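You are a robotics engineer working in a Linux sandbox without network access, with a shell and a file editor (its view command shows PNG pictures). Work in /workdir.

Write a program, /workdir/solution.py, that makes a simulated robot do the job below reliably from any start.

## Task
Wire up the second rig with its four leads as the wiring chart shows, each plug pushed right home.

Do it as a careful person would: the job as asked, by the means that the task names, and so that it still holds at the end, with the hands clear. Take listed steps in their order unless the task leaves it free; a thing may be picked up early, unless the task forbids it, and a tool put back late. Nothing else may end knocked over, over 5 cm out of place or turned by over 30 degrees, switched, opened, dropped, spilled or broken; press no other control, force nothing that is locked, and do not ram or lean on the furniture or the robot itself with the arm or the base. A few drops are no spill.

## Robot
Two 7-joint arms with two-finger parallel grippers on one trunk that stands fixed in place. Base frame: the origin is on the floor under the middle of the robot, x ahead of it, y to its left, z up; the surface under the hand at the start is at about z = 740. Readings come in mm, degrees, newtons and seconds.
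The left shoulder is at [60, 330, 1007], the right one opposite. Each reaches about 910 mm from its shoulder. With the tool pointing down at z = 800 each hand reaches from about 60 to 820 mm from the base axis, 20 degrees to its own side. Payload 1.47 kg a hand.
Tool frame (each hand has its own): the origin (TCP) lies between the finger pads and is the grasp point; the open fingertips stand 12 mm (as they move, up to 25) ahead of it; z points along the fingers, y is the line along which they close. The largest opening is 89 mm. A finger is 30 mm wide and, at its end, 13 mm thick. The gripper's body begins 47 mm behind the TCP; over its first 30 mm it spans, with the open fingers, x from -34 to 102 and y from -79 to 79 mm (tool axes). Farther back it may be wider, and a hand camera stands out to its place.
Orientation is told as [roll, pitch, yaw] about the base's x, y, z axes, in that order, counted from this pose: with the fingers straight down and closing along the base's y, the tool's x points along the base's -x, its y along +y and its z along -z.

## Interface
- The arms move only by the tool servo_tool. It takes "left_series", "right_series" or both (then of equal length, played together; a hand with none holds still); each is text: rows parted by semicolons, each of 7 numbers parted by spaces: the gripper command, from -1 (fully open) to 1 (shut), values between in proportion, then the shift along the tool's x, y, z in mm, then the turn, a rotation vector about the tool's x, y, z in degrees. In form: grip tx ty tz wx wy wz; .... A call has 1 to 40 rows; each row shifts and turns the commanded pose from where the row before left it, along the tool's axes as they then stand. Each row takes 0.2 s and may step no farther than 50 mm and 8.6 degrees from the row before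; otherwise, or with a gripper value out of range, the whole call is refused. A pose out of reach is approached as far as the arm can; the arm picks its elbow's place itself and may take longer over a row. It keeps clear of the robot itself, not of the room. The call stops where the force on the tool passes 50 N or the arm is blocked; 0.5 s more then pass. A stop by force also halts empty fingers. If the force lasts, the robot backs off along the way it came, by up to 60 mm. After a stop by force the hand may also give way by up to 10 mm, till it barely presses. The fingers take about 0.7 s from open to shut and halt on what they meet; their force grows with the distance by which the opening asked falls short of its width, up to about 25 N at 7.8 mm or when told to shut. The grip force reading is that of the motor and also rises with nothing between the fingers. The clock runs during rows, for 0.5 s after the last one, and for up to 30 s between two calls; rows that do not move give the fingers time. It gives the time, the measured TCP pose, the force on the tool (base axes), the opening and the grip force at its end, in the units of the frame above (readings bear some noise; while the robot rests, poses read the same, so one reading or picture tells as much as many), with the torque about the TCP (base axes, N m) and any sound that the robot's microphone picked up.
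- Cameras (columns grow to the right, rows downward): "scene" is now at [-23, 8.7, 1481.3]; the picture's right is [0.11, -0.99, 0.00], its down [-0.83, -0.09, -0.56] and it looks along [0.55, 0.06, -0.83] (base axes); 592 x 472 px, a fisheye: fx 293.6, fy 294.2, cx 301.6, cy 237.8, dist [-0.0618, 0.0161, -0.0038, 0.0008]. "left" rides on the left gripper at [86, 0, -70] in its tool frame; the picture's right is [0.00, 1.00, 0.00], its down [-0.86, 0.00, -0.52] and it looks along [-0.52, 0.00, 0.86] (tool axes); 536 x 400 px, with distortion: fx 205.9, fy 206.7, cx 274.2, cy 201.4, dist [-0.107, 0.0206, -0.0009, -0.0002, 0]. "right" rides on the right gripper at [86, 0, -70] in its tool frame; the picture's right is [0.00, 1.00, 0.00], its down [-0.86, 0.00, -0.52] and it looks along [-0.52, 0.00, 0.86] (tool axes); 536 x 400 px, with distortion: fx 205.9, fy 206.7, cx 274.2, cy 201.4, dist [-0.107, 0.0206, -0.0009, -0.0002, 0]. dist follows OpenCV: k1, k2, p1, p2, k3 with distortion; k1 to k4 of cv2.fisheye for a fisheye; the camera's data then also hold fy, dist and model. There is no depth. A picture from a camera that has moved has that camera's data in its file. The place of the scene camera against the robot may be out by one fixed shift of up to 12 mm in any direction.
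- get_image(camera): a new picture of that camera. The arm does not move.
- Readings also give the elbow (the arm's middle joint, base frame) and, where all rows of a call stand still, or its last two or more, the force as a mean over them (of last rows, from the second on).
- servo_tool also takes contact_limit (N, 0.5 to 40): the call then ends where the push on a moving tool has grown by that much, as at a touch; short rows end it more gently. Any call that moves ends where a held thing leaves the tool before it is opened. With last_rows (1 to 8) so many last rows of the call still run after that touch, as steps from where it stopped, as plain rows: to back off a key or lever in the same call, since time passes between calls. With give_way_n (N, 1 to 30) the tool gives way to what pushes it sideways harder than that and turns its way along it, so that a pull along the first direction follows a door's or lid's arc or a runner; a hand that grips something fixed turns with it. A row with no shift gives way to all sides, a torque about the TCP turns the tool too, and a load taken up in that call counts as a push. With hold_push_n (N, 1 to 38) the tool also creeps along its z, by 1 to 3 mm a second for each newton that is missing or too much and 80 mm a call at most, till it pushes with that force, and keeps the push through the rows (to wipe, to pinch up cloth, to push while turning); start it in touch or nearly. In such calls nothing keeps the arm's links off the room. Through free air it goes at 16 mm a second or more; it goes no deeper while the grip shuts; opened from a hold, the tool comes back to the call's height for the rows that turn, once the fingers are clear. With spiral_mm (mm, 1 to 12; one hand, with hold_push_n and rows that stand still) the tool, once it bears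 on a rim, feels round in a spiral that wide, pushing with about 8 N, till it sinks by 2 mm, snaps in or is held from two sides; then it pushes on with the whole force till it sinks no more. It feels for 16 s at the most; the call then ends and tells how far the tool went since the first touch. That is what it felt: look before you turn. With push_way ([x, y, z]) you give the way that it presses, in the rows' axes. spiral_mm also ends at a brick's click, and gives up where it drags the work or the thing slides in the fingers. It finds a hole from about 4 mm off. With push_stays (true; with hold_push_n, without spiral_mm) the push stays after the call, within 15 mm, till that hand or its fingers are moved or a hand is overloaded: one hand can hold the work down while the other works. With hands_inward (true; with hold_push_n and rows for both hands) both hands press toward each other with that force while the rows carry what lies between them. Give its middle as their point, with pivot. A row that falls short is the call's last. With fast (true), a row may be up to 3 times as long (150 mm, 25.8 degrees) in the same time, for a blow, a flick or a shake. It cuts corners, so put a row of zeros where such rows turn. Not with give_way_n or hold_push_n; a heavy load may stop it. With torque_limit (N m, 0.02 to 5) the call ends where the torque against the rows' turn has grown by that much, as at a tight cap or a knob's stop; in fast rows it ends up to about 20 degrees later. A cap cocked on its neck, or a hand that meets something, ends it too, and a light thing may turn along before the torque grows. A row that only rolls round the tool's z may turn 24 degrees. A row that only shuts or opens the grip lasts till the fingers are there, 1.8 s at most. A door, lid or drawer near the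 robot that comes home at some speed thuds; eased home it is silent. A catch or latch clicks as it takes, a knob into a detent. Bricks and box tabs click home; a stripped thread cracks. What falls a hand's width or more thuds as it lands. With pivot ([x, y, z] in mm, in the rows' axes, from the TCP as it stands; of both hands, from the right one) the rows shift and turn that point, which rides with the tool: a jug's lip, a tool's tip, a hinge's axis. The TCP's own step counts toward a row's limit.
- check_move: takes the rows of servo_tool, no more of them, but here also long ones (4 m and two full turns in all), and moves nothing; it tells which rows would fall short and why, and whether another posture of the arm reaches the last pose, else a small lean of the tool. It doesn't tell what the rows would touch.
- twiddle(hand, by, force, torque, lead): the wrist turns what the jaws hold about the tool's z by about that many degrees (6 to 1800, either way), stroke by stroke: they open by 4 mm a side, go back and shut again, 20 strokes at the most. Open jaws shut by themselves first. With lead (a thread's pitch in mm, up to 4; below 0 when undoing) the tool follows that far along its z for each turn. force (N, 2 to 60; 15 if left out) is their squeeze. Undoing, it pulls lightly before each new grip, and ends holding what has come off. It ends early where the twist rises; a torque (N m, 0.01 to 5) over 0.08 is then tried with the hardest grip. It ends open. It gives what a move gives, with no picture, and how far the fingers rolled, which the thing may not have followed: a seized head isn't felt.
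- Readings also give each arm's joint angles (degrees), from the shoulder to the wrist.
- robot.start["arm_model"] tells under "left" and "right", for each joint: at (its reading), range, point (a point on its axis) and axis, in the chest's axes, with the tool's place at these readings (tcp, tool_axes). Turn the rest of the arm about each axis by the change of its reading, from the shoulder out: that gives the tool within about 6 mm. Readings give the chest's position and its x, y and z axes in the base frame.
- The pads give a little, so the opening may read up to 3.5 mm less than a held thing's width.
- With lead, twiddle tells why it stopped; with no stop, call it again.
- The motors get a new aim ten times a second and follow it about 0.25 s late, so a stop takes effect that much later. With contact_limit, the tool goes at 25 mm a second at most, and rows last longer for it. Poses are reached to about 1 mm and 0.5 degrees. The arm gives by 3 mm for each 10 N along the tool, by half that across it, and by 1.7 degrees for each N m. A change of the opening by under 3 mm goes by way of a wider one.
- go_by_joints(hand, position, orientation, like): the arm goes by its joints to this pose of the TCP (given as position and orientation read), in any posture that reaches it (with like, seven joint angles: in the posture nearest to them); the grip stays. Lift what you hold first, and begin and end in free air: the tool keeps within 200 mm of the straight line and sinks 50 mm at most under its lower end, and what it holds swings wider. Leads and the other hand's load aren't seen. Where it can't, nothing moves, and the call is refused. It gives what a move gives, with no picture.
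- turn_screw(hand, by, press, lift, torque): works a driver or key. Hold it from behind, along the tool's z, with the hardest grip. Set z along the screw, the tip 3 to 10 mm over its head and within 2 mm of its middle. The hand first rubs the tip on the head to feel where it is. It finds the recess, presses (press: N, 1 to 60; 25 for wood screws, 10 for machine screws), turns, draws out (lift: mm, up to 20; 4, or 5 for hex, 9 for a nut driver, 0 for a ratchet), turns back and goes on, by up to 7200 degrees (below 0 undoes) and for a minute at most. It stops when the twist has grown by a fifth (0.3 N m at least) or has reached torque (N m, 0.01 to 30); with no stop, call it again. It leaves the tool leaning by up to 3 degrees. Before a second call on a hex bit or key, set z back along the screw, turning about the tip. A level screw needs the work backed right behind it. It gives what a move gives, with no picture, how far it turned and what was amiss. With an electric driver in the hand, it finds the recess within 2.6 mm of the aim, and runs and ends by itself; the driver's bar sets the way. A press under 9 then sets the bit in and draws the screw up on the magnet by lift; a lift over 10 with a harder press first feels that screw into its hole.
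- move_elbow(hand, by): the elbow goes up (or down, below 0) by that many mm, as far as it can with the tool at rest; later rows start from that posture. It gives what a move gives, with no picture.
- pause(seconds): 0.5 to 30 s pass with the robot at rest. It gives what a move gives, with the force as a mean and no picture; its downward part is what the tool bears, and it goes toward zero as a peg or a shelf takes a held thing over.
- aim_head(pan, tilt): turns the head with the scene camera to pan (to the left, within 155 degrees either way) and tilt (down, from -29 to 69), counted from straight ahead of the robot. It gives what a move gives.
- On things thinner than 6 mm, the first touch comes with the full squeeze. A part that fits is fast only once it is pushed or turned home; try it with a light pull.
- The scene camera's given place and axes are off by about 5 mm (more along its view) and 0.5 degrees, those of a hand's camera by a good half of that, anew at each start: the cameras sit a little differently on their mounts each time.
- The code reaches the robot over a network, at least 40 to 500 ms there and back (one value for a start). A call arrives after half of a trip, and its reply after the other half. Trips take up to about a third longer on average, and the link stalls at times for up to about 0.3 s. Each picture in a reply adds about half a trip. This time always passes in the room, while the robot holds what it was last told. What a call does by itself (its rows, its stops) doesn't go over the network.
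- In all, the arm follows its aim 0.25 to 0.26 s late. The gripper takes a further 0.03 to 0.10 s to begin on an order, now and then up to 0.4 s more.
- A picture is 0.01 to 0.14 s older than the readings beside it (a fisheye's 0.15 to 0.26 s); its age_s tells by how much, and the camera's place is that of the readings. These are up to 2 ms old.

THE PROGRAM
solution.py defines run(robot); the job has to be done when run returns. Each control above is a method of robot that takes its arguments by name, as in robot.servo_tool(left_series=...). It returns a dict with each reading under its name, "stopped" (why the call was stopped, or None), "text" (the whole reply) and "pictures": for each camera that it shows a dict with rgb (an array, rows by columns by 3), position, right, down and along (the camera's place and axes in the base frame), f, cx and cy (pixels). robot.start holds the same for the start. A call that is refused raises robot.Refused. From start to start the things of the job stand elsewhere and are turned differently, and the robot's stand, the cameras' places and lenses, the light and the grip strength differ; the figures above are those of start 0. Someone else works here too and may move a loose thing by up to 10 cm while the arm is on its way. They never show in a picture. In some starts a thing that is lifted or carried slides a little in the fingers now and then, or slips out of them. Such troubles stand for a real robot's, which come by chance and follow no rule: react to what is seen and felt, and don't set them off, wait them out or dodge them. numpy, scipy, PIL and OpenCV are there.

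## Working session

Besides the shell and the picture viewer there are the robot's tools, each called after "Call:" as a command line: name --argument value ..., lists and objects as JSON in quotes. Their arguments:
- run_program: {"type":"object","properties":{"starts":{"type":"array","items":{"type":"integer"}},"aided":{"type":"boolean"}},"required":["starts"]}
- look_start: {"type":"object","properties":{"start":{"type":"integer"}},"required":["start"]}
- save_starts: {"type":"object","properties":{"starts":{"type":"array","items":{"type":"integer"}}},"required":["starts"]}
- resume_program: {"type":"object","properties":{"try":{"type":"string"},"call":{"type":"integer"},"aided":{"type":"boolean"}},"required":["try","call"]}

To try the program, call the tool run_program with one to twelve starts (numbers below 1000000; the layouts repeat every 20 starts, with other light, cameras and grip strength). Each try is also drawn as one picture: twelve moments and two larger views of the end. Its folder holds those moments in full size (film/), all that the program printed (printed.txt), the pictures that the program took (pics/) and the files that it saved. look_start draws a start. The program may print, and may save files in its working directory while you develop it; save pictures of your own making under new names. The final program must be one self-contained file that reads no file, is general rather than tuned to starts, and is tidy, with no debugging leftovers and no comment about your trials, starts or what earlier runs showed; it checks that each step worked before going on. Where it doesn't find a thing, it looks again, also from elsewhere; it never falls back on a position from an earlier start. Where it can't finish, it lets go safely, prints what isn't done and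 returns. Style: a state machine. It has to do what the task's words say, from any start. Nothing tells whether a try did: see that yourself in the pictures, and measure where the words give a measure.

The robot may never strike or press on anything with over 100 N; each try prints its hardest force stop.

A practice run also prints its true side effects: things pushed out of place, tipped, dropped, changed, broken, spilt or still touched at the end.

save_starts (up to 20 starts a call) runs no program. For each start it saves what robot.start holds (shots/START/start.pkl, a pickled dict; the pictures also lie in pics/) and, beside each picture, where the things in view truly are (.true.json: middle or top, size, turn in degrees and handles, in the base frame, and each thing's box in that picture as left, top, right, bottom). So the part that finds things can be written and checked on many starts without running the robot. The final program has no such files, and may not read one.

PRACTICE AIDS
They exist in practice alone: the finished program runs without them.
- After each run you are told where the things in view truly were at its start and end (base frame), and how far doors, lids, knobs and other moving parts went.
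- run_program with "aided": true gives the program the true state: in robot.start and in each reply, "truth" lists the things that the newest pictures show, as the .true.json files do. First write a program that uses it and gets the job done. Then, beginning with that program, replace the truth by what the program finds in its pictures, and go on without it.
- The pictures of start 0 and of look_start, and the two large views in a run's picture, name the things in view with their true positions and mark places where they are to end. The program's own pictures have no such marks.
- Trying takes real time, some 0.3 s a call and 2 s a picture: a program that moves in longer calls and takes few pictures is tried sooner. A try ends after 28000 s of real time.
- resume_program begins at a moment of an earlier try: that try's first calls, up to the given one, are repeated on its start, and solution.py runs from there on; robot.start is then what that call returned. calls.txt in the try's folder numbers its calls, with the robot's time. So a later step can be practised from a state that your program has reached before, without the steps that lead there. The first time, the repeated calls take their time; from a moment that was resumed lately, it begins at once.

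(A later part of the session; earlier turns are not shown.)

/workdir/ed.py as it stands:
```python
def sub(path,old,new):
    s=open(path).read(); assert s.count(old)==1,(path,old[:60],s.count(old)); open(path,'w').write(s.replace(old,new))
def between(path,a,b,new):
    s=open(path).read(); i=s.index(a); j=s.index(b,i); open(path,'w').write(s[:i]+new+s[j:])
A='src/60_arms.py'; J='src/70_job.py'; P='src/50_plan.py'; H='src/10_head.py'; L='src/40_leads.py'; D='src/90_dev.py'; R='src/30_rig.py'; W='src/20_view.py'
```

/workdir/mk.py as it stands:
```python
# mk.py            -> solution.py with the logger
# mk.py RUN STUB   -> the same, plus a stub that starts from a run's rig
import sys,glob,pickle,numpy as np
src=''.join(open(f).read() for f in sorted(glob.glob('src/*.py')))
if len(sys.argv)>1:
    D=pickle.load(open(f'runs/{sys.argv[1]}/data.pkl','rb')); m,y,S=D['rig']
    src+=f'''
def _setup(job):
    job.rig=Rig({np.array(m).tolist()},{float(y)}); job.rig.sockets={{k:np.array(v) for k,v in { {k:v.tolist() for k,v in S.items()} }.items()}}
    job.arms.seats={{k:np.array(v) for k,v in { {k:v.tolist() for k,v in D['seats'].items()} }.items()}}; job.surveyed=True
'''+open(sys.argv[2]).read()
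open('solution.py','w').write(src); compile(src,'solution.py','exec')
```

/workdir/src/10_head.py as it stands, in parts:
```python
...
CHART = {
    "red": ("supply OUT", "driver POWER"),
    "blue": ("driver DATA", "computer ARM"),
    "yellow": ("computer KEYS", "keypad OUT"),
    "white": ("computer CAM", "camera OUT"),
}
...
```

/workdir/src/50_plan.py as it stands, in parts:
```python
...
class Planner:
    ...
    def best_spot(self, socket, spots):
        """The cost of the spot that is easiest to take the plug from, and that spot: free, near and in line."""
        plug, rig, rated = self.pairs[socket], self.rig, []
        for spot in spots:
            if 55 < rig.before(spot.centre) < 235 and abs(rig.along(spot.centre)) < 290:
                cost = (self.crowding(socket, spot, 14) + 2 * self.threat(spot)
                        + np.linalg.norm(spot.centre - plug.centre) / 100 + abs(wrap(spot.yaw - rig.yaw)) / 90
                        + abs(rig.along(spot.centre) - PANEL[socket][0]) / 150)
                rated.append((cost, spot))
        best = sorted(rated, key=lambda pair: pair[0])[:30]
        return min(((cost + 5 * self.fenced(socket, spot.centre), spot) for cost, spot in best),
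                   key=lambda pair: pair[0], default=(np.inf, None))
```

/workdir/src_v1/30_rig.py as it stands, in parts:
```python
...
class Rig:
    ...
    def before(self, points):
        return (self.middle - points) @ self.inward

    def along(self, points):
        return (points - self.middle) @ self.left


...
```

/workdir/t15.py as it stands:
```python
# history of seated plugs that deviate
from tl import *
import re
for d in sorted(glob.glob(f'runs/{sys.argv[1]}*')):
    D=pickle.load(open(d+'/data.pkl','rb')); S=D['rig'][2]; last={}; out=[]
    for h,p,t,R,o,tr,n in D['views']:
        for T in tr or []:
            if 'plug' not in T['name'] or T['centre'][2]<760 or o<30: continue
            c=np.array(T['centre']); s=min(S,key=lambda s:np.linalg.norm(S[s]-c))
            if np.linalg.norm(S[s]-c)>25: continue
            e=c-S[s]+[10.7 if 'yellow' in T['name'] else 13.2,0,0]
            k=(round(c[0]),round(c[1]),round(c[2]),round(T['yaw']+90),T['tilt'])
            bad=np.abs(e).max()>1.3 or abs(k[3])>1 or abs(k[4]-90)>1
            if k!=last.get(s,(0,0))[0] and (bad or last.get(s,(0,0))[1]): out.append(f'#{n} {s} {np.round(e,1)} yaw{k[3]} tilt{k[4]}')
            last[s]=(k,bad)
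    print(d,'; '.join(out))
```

View /workdir/v/a.png

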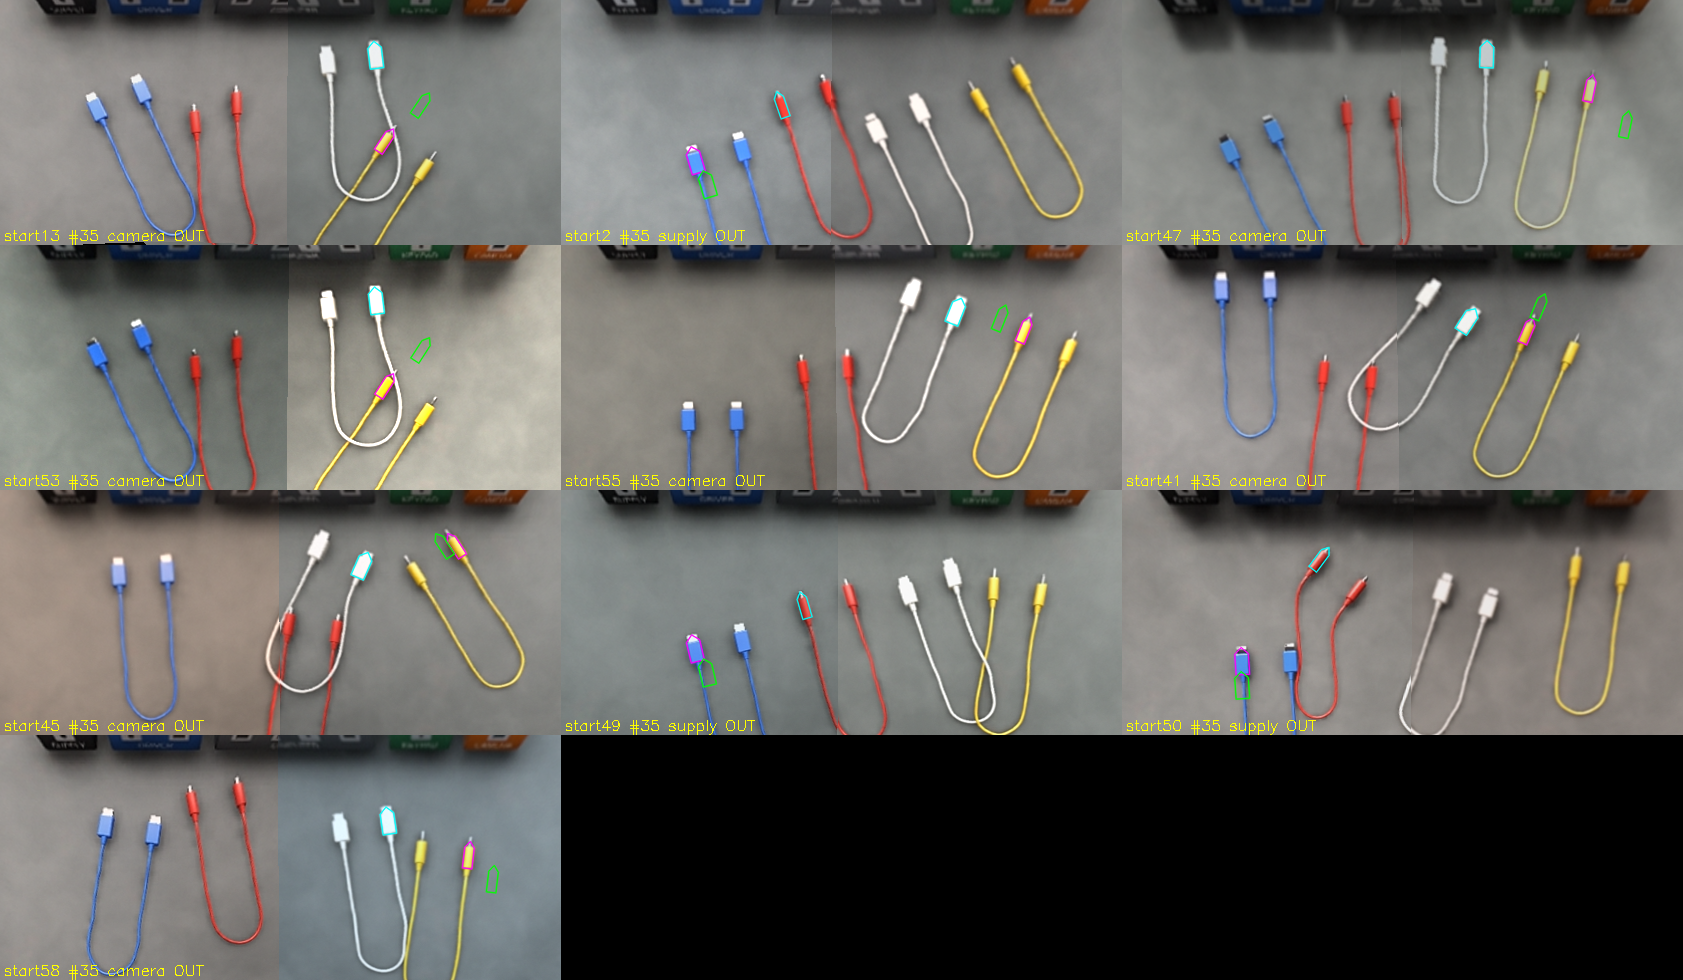

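```bash
cd /workdir && python3 - <<'EOF'
from ed import *
sub(P,'''        plug, rig, rated = self.pairs[socket], self.rig, []
        for spot in spots:
            if 55 < rig.before(spot.centre) < 235 and abs(rig.along(spot.centre)) < 290:
''','''        plug, rig, rated = self.pairs[socket], self.rig, []
        # A lead that is loose at both ends is kept farther from the table's edge.
        farthest = 205 if all(end in self.pairs for end in CHART[plug.colour]) else 235
        for spot in spots:
            if 55 < rig.before(spot.centre) < farthest and abs(rig.along(spot.centre)) < 290:
''')
EOF
python3 mk.py
```

```text
(no output)
```

Call:
run_program --starts '[76,63,67,69,78,79,73,74]' --aided true

```text
start 76: the program ran to its end; ended at 838 s after 400 calls; force stops 0; side effects: none; picture: runs/022_start76/film.png
truly, at the start (base frame, mm): red lead middle [429.0, 61.0, 743.0]; red plug middle [532.0, 21.0, 746.0], turned -123.0 degrees; red plug middle [498.0, -27.0, 746.0], turned -128.0 degrees; blue lead middle [453.0, 160.0, 743.0]; blue plug middle [540.0, 231.0, 745.0], turned -64.0 degrees; blue plug middle [563.0, 176.0, 745.0], turned -67.0 degrees; yellow lead middle [447.0, -250.0, 743.0]; yellow plug middle [559.0, -225.0, 746.0], turned -93.0 degrees; yellow plug middle [556.0, -285.0, 746.0], turned -93.0 degrees; white lead middle [408.0, -146.0, 742.0]; white plug middle [500.0, -83.0, 745.0], turned -71.0 degrees; white plug middle [520.0, -139.0, 745.0], turned -71.0 degrees; wiring chart middle [796.0, 125.0, 864.0], turned -90.0 degrees; servo carton middle [415.0, 430.0, 750.0], turned -93.0 degrees; camera carton middle [495.0, 430.0, 748.0], turned -90.0 degrees; thick disc middle [452.0, -532.0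, 746.0], turned -30.0 degrees
truly, at the end (base frame, mm): red lead middle [502.0, 203.0, 752.0]; red plug middle [609.0, 240.0, 766.0], turned -90.0 degrees; red plug middle [609.0, 161.0, 766.0], turned -90.0 degrees; blue lead middle [502.0, 71.0, 753.0]; blue plug middle [608.0, 105.0, 766.0], turned -90.0 degrees; blue plug middle [608.0, 31.0, 766.0], turned -90.0 degrees; yellow lead middle [511.0, -152.0, 754.0]; yellow plug middle [611.0, -65.0, 766.0], turned -90.0 degrees; yellow plug middle [611.0, -197.0, 766.0], turned -90.0 degrees; white lead middle [522.0, -185.0, 757.0]; white plug middle [608.0, -112.0, 766.0], turned -90.0 degrees; white plug middle [609.0, -288.0, 766.0], turned -90.0 degrees; servo carton middle [415.0, 430.0, 750.0], turned -93.0 degrees; camera carton middle [495.0, 430.0, 748.0], turned -90.0 degrees; thick disc middle [452.0, -532.0, 746.0], turned -30.0 degrees; bearing carton middle [575.0, 430.0, 748.0], turned -86.0 degrees
truly, parts that move: brown mailer right inner wall turns from 90 (shut) to 0 (open) degrees: -0 at the start, -0 to -0 on the way, -0 at the end; brown mailer right wall top turns from 90 (shut) to 0 (open) degrees: -0 at the start, -0 to -0 on the way, -0 at the end
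All four leads are plugged in.

start 63: the program ran to its end; ended at 826 s after 393 calls; force stops 0; side effects: none; picture: runs/022_start63/film.png
truly, at the start (base frame, mm): red lead middle [397.0, 66.0, 743.0]; red plug middle [502.0, 103.0, 746.0], turned -86.0 degrees; red plug middle [507.0, 44.0, 746.0], turned -86.0 degrees; blue lead middle [369.0, 200.0, 742.0]; blue plug middle [475.0, 235.0, 745.0], turned -88.0 degrees; blue plug middle [478.0, 175.0, 745.0], turned -88.0 degrees; yellow lead middle [407.0, -221.0, 743.0]; yellow plug middle [501.0, -157.0, 746.0], turned -71.0 degrees; yellow plug middle [521.0, -214.0, 746.0], turned -71.0 degrees; white lead middle [371.0, -128.0, 742.0]; white plug middle [446.0, -45.0, 745.0], turned -58.0 degrees; white plug middle [478.0, -96.0, 745.0], turned -58.0 degrees
truly, at the end (base frame, mm): red lead middle [453.0, 204.0, 752.0]; red plug middle [559.0, 240.0, 766.0], turned -90.0 degrees; red plug middle [559.0, 161.0, 766.0], turned -90.0 degrees; blue lead middle [452.0, 64.0, 753.0]; blue plug middle [558.0, 105.0, 766.0], turned -90.0 degrees; blue plug middle [559.0, 31.0, 766.0], turned -90.0 degrees; yellow lead middle [455.0, -131.0, 752.0]; yellow plug middle [561.0, -65.0, 766.0], turned -90.0 degrees; yellow plug middle [561.0, -197.0, 766.0], turned -90.0 degrees; white lead middle [459.0, -201.0, 754.0]; white plug middle [559.0, -113.0, 766.0], turned -90.0 degrees; white plug middle [559.0, -288.0, 766.0], turned -90.0 degrees; servo carton middle [365.0, 430.0, 750.0], turned -93.0 degrees; camera carton middle [445.0, 430.0, 748.0], turned -90.0 degrees; thick disc middle [402.0, -532.0, 746.0], turned -30.0 degrees; bearing carton middle [525.0, 430.0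, 748.0], turned -86.0 degrees
truly, parts that move: brown mailer right inner wall turns from 90 (shut) to 0 (open) degrees: -0 at the start, -0 to -0 on the way, -0 at the end
Setback: the white plug slid in the fingers.
All four leads are plugged in.

start 67: the program ran to its end; ended at 803 s after 419 calls; force stops 0; side effects: none; picture: runs/022_start67/film.png
truly, at the start (base frame, mm): red lead middle [340.0, 6.0, 743.0]; red plug middle [445.0, 46.0, 746.0], turned -84.0 degrees; red plug middle [451.0, -14.0, 746.0], turned -84.0 degrees; blue lead middle [312.0, 119.0, 742.0]; blue plug middle [397.0, 191.0, 745.0], turned -65.0 degrees; blue plug middle [422.0, 137.0, 745.0], turned -65.0 degrees; yellow lead middle [373.0, -205.0, 743.0]; yellow plug middle [486.0, -198.0, 746.0], turned -101.0 degrees; yellow plug middle [475.0, -257.0, 746.0], turned -101.0 degrees; white lead middle [408.0, -94.0, 742.0]; white plug middle [517.0, -69.0, 745.0], turned -92.0 degrees; white plug middle [515.0, -129.0, 745.0], turned -92.0 degrees; servo carton middle [365.0, 430.0, 750.0], turned -93.0 degrees; thick disc middle [402.0, -532.0, 746.0], turned -30.0 degrees; camera carton middle [445.0, 430.0, 748.0], turned -90.0 degrees; wiring chart middle [746.0, 125.0, 864.0], turned -90.0 degrees
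truly, at the end (base frame, mm): red lead middle [490.0, 252.0, 761.0]; red plug middle [559.0, 240.0, 766.0], turned 91.0 degrees; red plug middle [559.0, 161.0, 766.0], turned -90.0 degrees; blue lead middle [452.0, 70.0, 753.0]; blue plug middle [558.0, 105.0, 766.0], turned -90.0 degrees; blue plug middle [558.0, 31.0, 766.0], turned -90.0 degrees; yellow lead middle [457.0, -144.0, 753.0]; yellow plug middle [561.0, -65.0, 766.0], turned -90.0 degrees; yellow plug middle [561.0, -197.0, 766.0], turned -90.0 degrees; white lead middle [463.0, -182.0, 753.0]; white plug middle [559.0, -113.0, 766.0], turned -90.0 degrees; white plug middle [559.0, -288.0, 766.0], turned -90.0 degrees; servo carton middle [365.0, 430.0, 750.0], turned -93.0 degrees; camera carton middle [445.0, 430.0, 748.0], turned -90.0 degrees; thick disc middle [402.0, -532.0, 746.0], turned -30.0 degrees; bearing carton middle [525.0, 430.0, 748.0], turned -86.0 degrees
truly, parts that move: brown mailer right inner wall turns from 90 (shut) to 0 (open) degrees: -0 at the start, -0 to -0 on the way, -0 at the end
Setback: the fingers came down on something.
Setback: a move was stopped: stopped in row 7 (left hand): the force on the tool changed by as much as was asked; the commanded pose now lies on the row's line, as far along as the tool got.
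All four leads are plugged in.

start 69: the program ran to its end; ended at 609 s after 327 calls; force stops 0; side effects: none; picture: runs/022_start69/film.png
truly, at the start (base frame, mm): red lead middle [343.0, 66.0, 743.0]; red plug middle [439.0, 124.0, 746.0], turned -74.0 degrees; red plug middle [455.0, 66.0, 746.0], turned -74.0 degrees; blue lead middle [286.0, 207.0, 742.0]; blue plug middle [384.0, 260.0, 745.0], turned -77.0 degrees; blue plug middle [398.0, 202.0, 745.0], turned -77.0 degrees; yellow lead middle [353.0, -128.0, 743.0]; yellow plug middle [466.0, -113.0, 746.0], turned -93.0 degrees; yellow plug middle [458.0, -172.0, 746.0], turned -100.0 degrees; white lead middle [367.0, -70.0, 743.0]; white plug middle [458.0, -6.0, 745.0], turned -71.0 degrees; white plug middle [480.0, -62.0, 745.0], turned -74.0 degrees; wiring chart middle [747.0, 203.0, 864.0], turned -91.0 degrees; servo carton middle [365.0, 530.0, 750.0], turned -93.0 degrees; camera carton middle [445.0, 530.0, 748.0], turned -90.0 degrees; bearing carton middle [525.0, 530.0, 748.0], turned -86.0 degrees
truly, at the end (base frame, mm): red lead middle [452.0, 303.0, 753.0]; red plug middle [559.0, 340.0, 766.0], turned -90.0 degrees; red plug middle [559.0, 261.0, 766.0], turned -90.0 degrees; blue lead middle [452.0, 165.0, 753.0]; blue plug middle [558.0, 205.0, 766.0], turned -90.0 degrees; blue plug middle [558.0, 131.0, 766.0], turned -90.0 degrees; yellow lead middle [455.0, -29.0, 753.0]; yellow plug middle [561.0, 35.0, 766.0], turned -90.0 degrees; yellow plug middle [561.0, -97.0, 766.0], turned -90.0 degrees; white lead middle [459.0, -100.0, 753.0]; white plug middle [558.0, -13.0, 766.0], turned -90.0 degrees; white plug middle [559.0, -188.0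, 766.0], turned -90.0 degrees; servo carton middle [365.0, 530.0, 750.0], turned -93.0 degrees; camera carton middle [445.0, 530.0, 748.0], turned -90.0 degrees; thick disc middle [402.0, -432.0, 746.0], turned -30.0 degrees; bearing carton middle [525.0, 530.0, 748.0], turned -86.0 degrees
truly, parts that move: brown mailer right inner wall turns from 90 (shut) to 0 (open) degrees: -0 at the start, -0 to -0 on the way, -0 at the end
All four leads are plugged in.

start 78: the program ran to its end; ended at 733 s after 325 calls; force stops 0; side effects: none; picture: runs/022_start78/film.png
truly, at the start (base frame, mm): red lead middle [401.0, 38.0, 743.0]; red plug middle [501.0, 87.0, 746.0], turned -79.0 degrees; red plug middle [512.0, 29.0, 746.0], turned -79.0 degrees; blue lead middle [362.0, 183.0, 742.0]; blue plug middle [473.0, 196.0, 745.0], turned -99.0 degrees; blue plug middle [464.0, 136.0, 745.0], turned -99.0 degrees; yellow lead middle [329.0, -215.0, 743.0]; yellow plug middle [442.0, -198.0, 746.0], turned -97.0 degrees; yellow plug middle [435.0, -258.0, 746.0], turned -97.0 degrees; white lead middle [365.0, -144.0, 742.0]; white plug middle [467.0, -98.0, 745.0], turned -81.0 degrees; white plug middle [476.0, -158.0, 745.0], turned -81.0 degrees
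truly, at the end (base frame, mm): red lead middle [460.0, 171.0, 753.0]; red plug middle [559.0, 240.0, 766.0], turned -90.0 degrees; red plug middle [559.0, 161.0, 766.0], turned -90.0 degrees; blue lead middle [453.0, 78.0, 754.0]; blue plug middle [558.0, 105.0, 766.0], turned -90.0 degrees; blue plug middle [558.0, 31.0, 766.0], turned -90.0 degrees; yellow lead middle [455.0, -135.0, 753.0]; yellow plug middle [561.0, -65.0, 766.0], turned -90.0 degrees; yellow plug middle [561.0, -197.0, 766.0], turned -90.0 degrees; white lead middle [470.0, -172.0, 755.0]; white plug middle [559.0, -112.0, 766.0], turned -90.0 degrees; white plug middle [559.0, -288.0, 766.0], turned -90.0 degrees; servo carton middle [365.0, 430.0, 750.0], turned -93.0 degrees; camera carton middle [445.0, 430.0, 748.0], turned -90.0 degrees; thick disc middle [402.0, -532.0, 746.0], turned -30.0 degrees; bearing carton middle [525.0, 430.0, 748.0], turned -86.0 degrees
truly, parts that move: brown mailer right inner wall turns from 90 (shut) to 0 (open) degrees: -0 at the start, -0 to -0 on the way, -0 at the end; brown mailer right wall top turns from 90 (shut) to 0 (open) degrees: -0 at the start, -0 to -0 on the way, -0 at the end
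All four leads are plugged in.

start 79: the program ran to its end; ended at 842 s after 446 calls; force stops 0; side effects: none; picture: runs/022_start79/film.png
truly, at the start (base frame, mm): red lead middle [413.0, 185.0, 743.0]; red plug middle [524.0, 197.0, 746.0], turned -99.0 degrees; red plug middle [515.0, 138.0, 746.0], turned -99.0 degrees; blue lead middle [390.0, 267.0, 742.0]; blue plug middle [497.0, 301.0, 745.0], turned -88.0 degrees; blue plug middle [499.0, 241.0, 745.0], turned -88.0 degrees; yellow lead middle [370.0, -120.0, 743.0]; yellow plug middle [477.0, -80.0, 746.0], turned -85.0 degrees; yellow plug middle [482.0, -140.0, 746.0], turned -85.0 degrees; white lead middle [401.0, 69.0, 742.0]; white plug middle [512.0, 53.0, 745.0], turned -114.0 degrees; white plug middle [487.0, -2.0, 745.0], turned -114.0 degrees; camera carton middle [495.0, 530.0, 748.0], turned -90.0 degrees; servo carton middle [415.0, 530.0, 750.0], turned -93.0 degrees; bearing carton middle [575.0, 530.0, 748.0], turned -86.0 degrees; brown mailer right inner wall middle [410.0, 632.0, 741.0], turned to -0.0 degrees (shut 90.0, open 0.0)
truly, at the end (base frame, mm): red lead middle [510.0, 271.0, 754.0]; red plug middle [609.0, 340.0, 766.0], turned -90.0 degrees; red plug middle [609.0, 261.0, 766.0], turned -90.0 degrees; blue lead middle [503.0, 178.0, 753.0]; blue plug middle [609.0, 205.0, 766.0], turned -90.0 degrees; blue plug middle [609.0, 131.0, 766.0], turned -90.0 degrees; yellow lead middle [512.0, -58.0, 752.0]; yellow plug middle [611.0, 35.0, 766.0], turned -90.0 degrees; yellow plug middle [611.0, -97.0, 766.0], turned -90.0 degrees; white lead middle [511.0, -90.0, 754.0]; white plug middle [609.0, -13.0, 766.0], turned -90.0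 degrees; white plug middle [609.0, -188.0, 766.0], turned -90.0 degrees; servo carton middle [415.0, 530.0, 750.0], turned -93.0 degrees; camera carton middle [495.0, 530.0, 748.0], turned -90.0 degrees; thick disc middle [452.0, -432.0, 746.0], turned -30.0 degrees; bearing carton middle [575.0, 530.0, 748.0], turned -86.0 degrees
truly, parts that move: brown mailer right inner wall turns from 90 (shut) to 0 (open) degrees: -0 at the start, -0 to -0 on the way, -0 at the end; brown mailer right outer wall turns from 90 (shut) to 0 (open) degrees: -0 at the start, -0 to -0 on the way, -0 at the end
Setback: the white plug slid in the fingers.
All four leads are plugged in.

start 73: the program ran to its end; ended at 751 s after 370 calls; force stops 0; side effects: none; picture: runs/022_start73/film.png
truly, at the start (base frame, mm): red lead middle [339.0, 44.0, 743.0]; red plug middle [434.0, 83.0, 746.0], turned -85.0 degrees; red plug middle [457.0, 31.0, 746.0], turned -88.0 degrees; blue lead middle [362.0, 132.0, 742.0]; blue plug middle [449.0, 205.0, 745.0], turned -65.0 degrees; blue plug middle [472.0, 149.0, 745.0], turned -67.0 degrees; yellow lead middle [302.0, -118.0, 743.0]; yellow plug middle [410.0, -154.0, 746.0], turned -124.0 degrees; yellow plug middle [377.0, -204.0, 746.0], turned -124.0 degrees; white lead middle [406.0, -127.0, 745.0]; white plug middle [508.0, -83.0, 745.0], turned -84.0 degrees; white plug middle [514.0, -143.0, 745.0], turned -84.0 degrees; wiring chart middle [764.0, 123.0, 864.0], turned -91.0 degrees; camera carton middle [445.0, 430.0, 748.0], turned -90.0 degrees; servo carton middle [365.0, 430.0, 750.0], turned -93.0 degrees; bearing carton middle [525.0, 430.0, 748.0], turned -86.0 degrees
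truly, at the end (base frame, mm): red lead middle [452.0, 203.0, 752.0]; red plug middle [559.0, 240.0, 766.0], turned -90.0 degrees; red plug middle [559.0, 161.0, 766.0], turned -90.0 degrees; blue lead middle [452.0, 69.0, 754.0]; blue plug middle [558.0, 105.0, 766.0], turned -90.0 degrees; blue plug middle [558.0, 31.0, 766.0], turned -90.0 degrees; yellow lead middle [455.0, -133.0, 753.0]; yellow plug middle [561.0, -65.0, 766.0], turned -90.0 degrees; yellow plug middle [561.0, -197.0, 766.0], turned -90.0 degrees; white lead middle [472.0, -171.0, 756.0]; white plug middle [559.0, -113.0, 766.0], turned -90.0 degrees; white plug middle [559.0, -288.0, 766.0], turned -90.0 degrees; servo carton middle [365.0, 430.0, 750.0], turned -93.0 degrees; camera carton middle [445.0, 430.0, 748.0], turned -90.0 degrees; thick disc middle [402.0, -532.0, 746.0], turned -30.0 degrees; bearing carton middle [525.0, 430.0, 748.0], turned -86.0 degrees
truly, parts that move: brown mailer right inner wall turns from 90 (shut) to 0 (open) degrees: -0 at the start, -0 to -0 on the way, -0 at the end; brown mailer right outer wall turns from 90 (shut) to 0 (open) degrees: -0 at the start, -0 to -0 on the way, -0 at the end
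All four leads are plugged in.

start 74: the program ran to its end; ended at 751 s after 357 calls; force stops 0; side effects: none; picture: runs/022_start74/film.png
truly, at the start (base frame, mm): red lead middle [375.0, 35.0, 744.0]; red plug middle [460.0, 114.0, 746.0], turned -63.0 degrees; red plug middle [482.0, 56.0, 746.0], turned -61.0 degrees; blue lead middle [291.0, 191.0, 738.0]; blue plug middle [402.0, 208.0, 745.0], turned -97.0 degrees; blue plug middle [395.0, 149.0, 745.0], turned -97.0 degrees; yellow lead middle [366.0, -67.0, 747.0]; yellow plug middle [469.0, -108.0, 746.0], turned -129.0 degrees; yellow plug middle [439.0, -158.0, 746.0], turned -126.0 degrees; white lead middle [388.0, -64.0, 742.0]; white plug middle [474.0, 9.0, 745.0], turned -67.0 degrees; white plug middle [499.0, -46.0, 745.0], turned -65.0 degrees; servo carton middle [415.0, 480.0, 750.0], turned -93.0 degrees; thick disc middle [452.0, -482.0, 746.0], turned -30.0 degrees; camera carton middle [495.0, 480.0, 748.0], turned -90.0 degrees; thick disc middle [542.0, -482.0, 746.0], turned -70.0 degrees
truly, at the end (base frame, mm): red lead middle [512.0, 268.0, 749.0]; red plug middle [608.0, 289.0, 766.0], turned -87.0 degrees; red plug middle [609.0, 211.0, 766.0], turned -90.0 degrees; blue lead middle [502.0, 119.0, 753.0]; blue plug middle [608.0, 155.0, 766.0], turned -90.0 degrees; blue plug middle [608.0, 81.0, 766.0], turned -90.0 degrees; yellow lead middle [516.0, -50.0, 756.0]; yellow plug middle [611.0, -15.0, 766.0], turned -90.0 degrees; yellow plug middle [611.0, -147.0, 766.0], turned -90.0 degrees; white lead middle [511.0, -145.0, 750.0]; white plug middle [608.0, -63.0, 766.0], turned -90.0 degrees; white plug middle [609.0, -238.0, 766.0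], turned -90.0 degrees; servo carton middle [415.0, 480.0, 750.0], turned -93.0 degrees; camera carton middle [495.0, 480.0, 748.0], turned -90.0 degrees; thick disc middle [452.0, -482.0, 746.0], turned -30.0 degrees; bearing carton middle [575.0, 480.0, 748.0], turned -86.0 degrees
truly, parts that move: brown mailer right inner wall turns from 90 (shut) to 0 (open) degrees: -0 at the start, -0 to -0 on the way, -0 at the end; brown mailer right wall top turns from 90 (shut) to 0 (open) degrees: -0 at the start, -0 to -0 on the way, -0 at the end
Setback: the left hand fell short of its pose.
All four leads are plugged in.
```

```bash
cd /workdir; python3 lv.py 022 s; python3 t15.py 022
```

```text
== runs/022_start63
58 spiral the right tool went since the first touch: [8.6, -2.7, 2.0] | heard: snap | stopped in row 8 (right hand): it sank and bears again, or is held from two sid
70 shift right computer CAM white[448 -48]62°s0.98 grip[448 -48] w17 c0.00 tool62 cost1.15 white[418 -33]62°s1.00
149 shift left driver POWER red[508 44]4°s0.91 grip[508 44] w12 c0.00 tool4 cost1.41 red[493 -16]4°s1.00
269 SETBACK the white plug slid in the fingers
312 shift left supply OUT red[511 111]-52°s0.86 grip[451 182] w3.5 c0.91 tool139 cost22.21 red[476 195]-82°s1.00
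333 shift left supply OUT red[495 198]-75°s0.86 grip[491 212] w12 c0.23 tool105 cost23.45 red[510 228]0°s1.00
393 END rounds 15 clock 825.6 calls 393 seated 8
== runs/022_start67
40 shift right keypad OUT yellow[473 -257]-12°s0.94 grip[473 -257] w12 c0.00 tool-12 cost1.16 yellow[443 -301]-12°s1.00
236 shift right driver POWER red[452 -13]6°s0.90 grip[407 -18] w3.5 c0.60 tool6 cost21.64 red[422 -16]6°s1.00
287 shift left supply OUT red[447 43]-4°s0.81 grip[454 43] w12 c2.19 tool-4 cost23.33 red[432 193]-0°s1.00
292 SETBACK the fingers came down on something
304 shift left supply OUT red[446 34]-51°s0.77 grip[417 69] w3.5 c0.60 tool-49 cost24.37 red[342 73]-9°s1.00
313 SETBACK a move was stopped: stopped in row 7 (left hand): touch pose now lies on the row's line, as far along as the tool got
330 shift right supply OUT red[419 36]-81°s0.78 grip[423 15] w12 c0.38 tool-81 cost26.67 red[419 -9]-0°s1.00
389 REGRIP
419 END rounds 17 clock 803.3 calls 419 seated 8
== runs/022_start69
40 shift left driver DATA blue[386 261]13°s0.93 grip[386 261] w17 c0.00 tool13 cost1.52 blue[371 246]13°s1.00
90 shift right keypad OUT yellow[458 -172]-10°s0.94 grip[458 -172] w12 c0.00 tool-10 cost0.94 yellow[428 -202]-10°s1.00
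327 END rounds 11 clock 609.1 calls 327 seated 8
== runs/022_start73
40 shift right computer KEYS yellow[409 -153]-33°s0.95 grip[392 -141] w12 c0.48 tool-33 cost2.35 yellow[454 -198]-33°s1.00
61 shift left computer ARM blue[473 150]23°s0.92 grip[473 150] w17 c0.00 tool23 cost0.98 blue[488 105]23°s1.00
132 spiral the right tool went since the first touch: [5.4, -0.5, 0.0] | heard: snap | stopped in row 8 (right hand): it sank and bears again, or is held from two s
202 shift left driver POWER red[459 31]2°s0.89 grip[459 31] w12 c0.00 tool2 cost1.18 red[444 -29]2°s1.00
252 shift left supply OUT red[436 78]2°s0.90 grip[436 78] w12 c0.00 tool2 cost1.66 red[451 138]2°s1.00
370 END rounds 13 clock 750.9 calls 370 seated 8
== runs/022_start74
157 shift right keypad OUT yellow[493 -182]-90°s0.88 grip[493 -203] w12 c0.35 tool-90 cost21.39 yellow[433 -227]0°s1.00
181 shift right computer KEYS yellow[456 -81]-112°s0.96 grip[451 -94] w12 c0.85 tool-112 cost22.25 yellow[562 -141]0°s1.00
203 shift right driver POWER red[497 -31]-87°s0.89 grip[497 -24] w12 c0.18 tool-87 cost21.65 red[407 -1]0°s1.00
243 spiral the left tool went since the first touch: [5.0, 2.7, 0.6] | heard: snap | stopped in row 8 (left hand): it sank and bears again, or is held from two sides;
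246 SETBACK the left hand fell short of its pose
357 END rounds 13 clock 751.0 calls 357 seated 8
== runs/022_start76
69 shift right supply OUT red[534 20]-33°s0.88 grip[534 20] w12 c0.00 tool-33 cost5.42 red[549 -25]-33°s1.00
226 spiral the right tool went since the first touch: [3.8, -0.4, 2.1]
267 shift right keypad OUT yellow[562 -287]-29°s0.77 grip[562 -287] w12 c2.94 tool-29 cost24.41 yellow[562 -227]0°s1.00
288 shift right keypad OUT yellow[559 -233]-1°s0.95 grip[475 -220] w3.5 c1.59 tool-22 cost27.82 yellow[473 -211]-11°s1.00
305 not occupied camera OUT {}
323 REGRIP
400 END rounds 13 clock 837.6 calls 400 seated 8
== runs/022_start78
40 shift right keypad OUT yellow[434 -257]-6°s0.93 grip[434 -257] w12 c0.00 tool-6 cost0.83 yellow[404 -288]-6°s1.00
79 spiral the right tool went since the first touch: [5.2, -1.3, 0.4] | heard: snap | stopped in row 8 (right hand): it sank and bears again, or is held from two s
91 shift left computer ARM blue[465 136]-9°s0.92 grip[465 136] w17 c0.00 tool-9 cost1.18 blue[435 121]-9°s1.00
325 END rounds 11 clock 732.8 calls 325 seated 8
== runs/022_start79
69 shift left computer ARM blue[500 241]1°s0.93 grip[500 241] w17 c0.00 tool1 cost0.91 blue[545 196]1°s1.00
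119 shift right camera OUT white[486 -1]-24°s0.98 grip[486 -1] w17 c0.00 tool-24 cost1.40 white[501 -31]-24°s1.00
218 spiral the right tool went since the first touch: [6.0, -1.1, -0.2] | heard: snap | stopped in row 8 (right hand): it sank and bears again, or is held from two si
241 SETBACK the white plug slid in the fingers
313 shift right computer CAM white[549 -7]8°s0.93 grip[570 -4] w17 c0.94 tool8 cost24.29 white[564 -37]-0°s1.00
352 spiral the right tool went since the first touch: [5.4, -0.9, -0.6] | heard: snap | stopped in row 8 (right hand): it sank and bears again, or is held from two s
374 REGRIP
386 REGRIP
416 REGRIP
446 END rounds 16 clock 842.1 calls 446 seated 8
runs/022_start63 #65 camera OUT [-0.2 -1.5  0. ] yaw0 tilt90
runs/022_start67 #114 computer ARM [-0.4  0.3  0.2] yaw0 tilt88; #144 computer ARM [-0.4  0.3  0.2] yaw0 tilt89; #325 driver DATA [-0.5  0.3  1.3] yaw1 tilt86; #346 driver DATA [-0.5  0.3  1.3] yaw1 tilt87; #374 supply OUT [0.5 0.2 0.2] yaw181 tilt90; #403 driver DATA [-0.5  0.3  0.3] yaw0 tilt91
runs/022_start69 
runs/022_start73 #297 driver DATA [-0.8  0.  -0. ] yaw0 tilt88; #326 driver DATA [-0.8  0.  -0. ] yaw0 tilt89
runs/022_start74 #220 supply OUT [-0.2 -1.9 -0.7] yaw5 tilt90; #341 supply OUT [-0.2 -1.9 -0.7] yaw3 tilt90
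runs/022_start76 #233 computer CAM [-1.2  0.8  0.5] yaw0 tilt85; #262 computer CAM [-1.2 -0.2  0.5] yaw0 tilt87; #283 computer CAM [-1.2  0.8  0.5] yaw0 tilt88; #283 camera OUT [-2.4  3.9 -1.4] yaw-12 tilt92; #304 camera OUT [-2.4  3.9 -1.4] yaw-11 tilt92; #337 camera OUT [-0.4 -0.1 -0.4] yaw0 tilt90; #384 computer CAM [-1.2  0.8 -0.5] yaw0 tilt89
runs/022_start78 #136 supply OUT [1.3 0.6 0.4] yaw0 tilt90
runs/022_start79 
```

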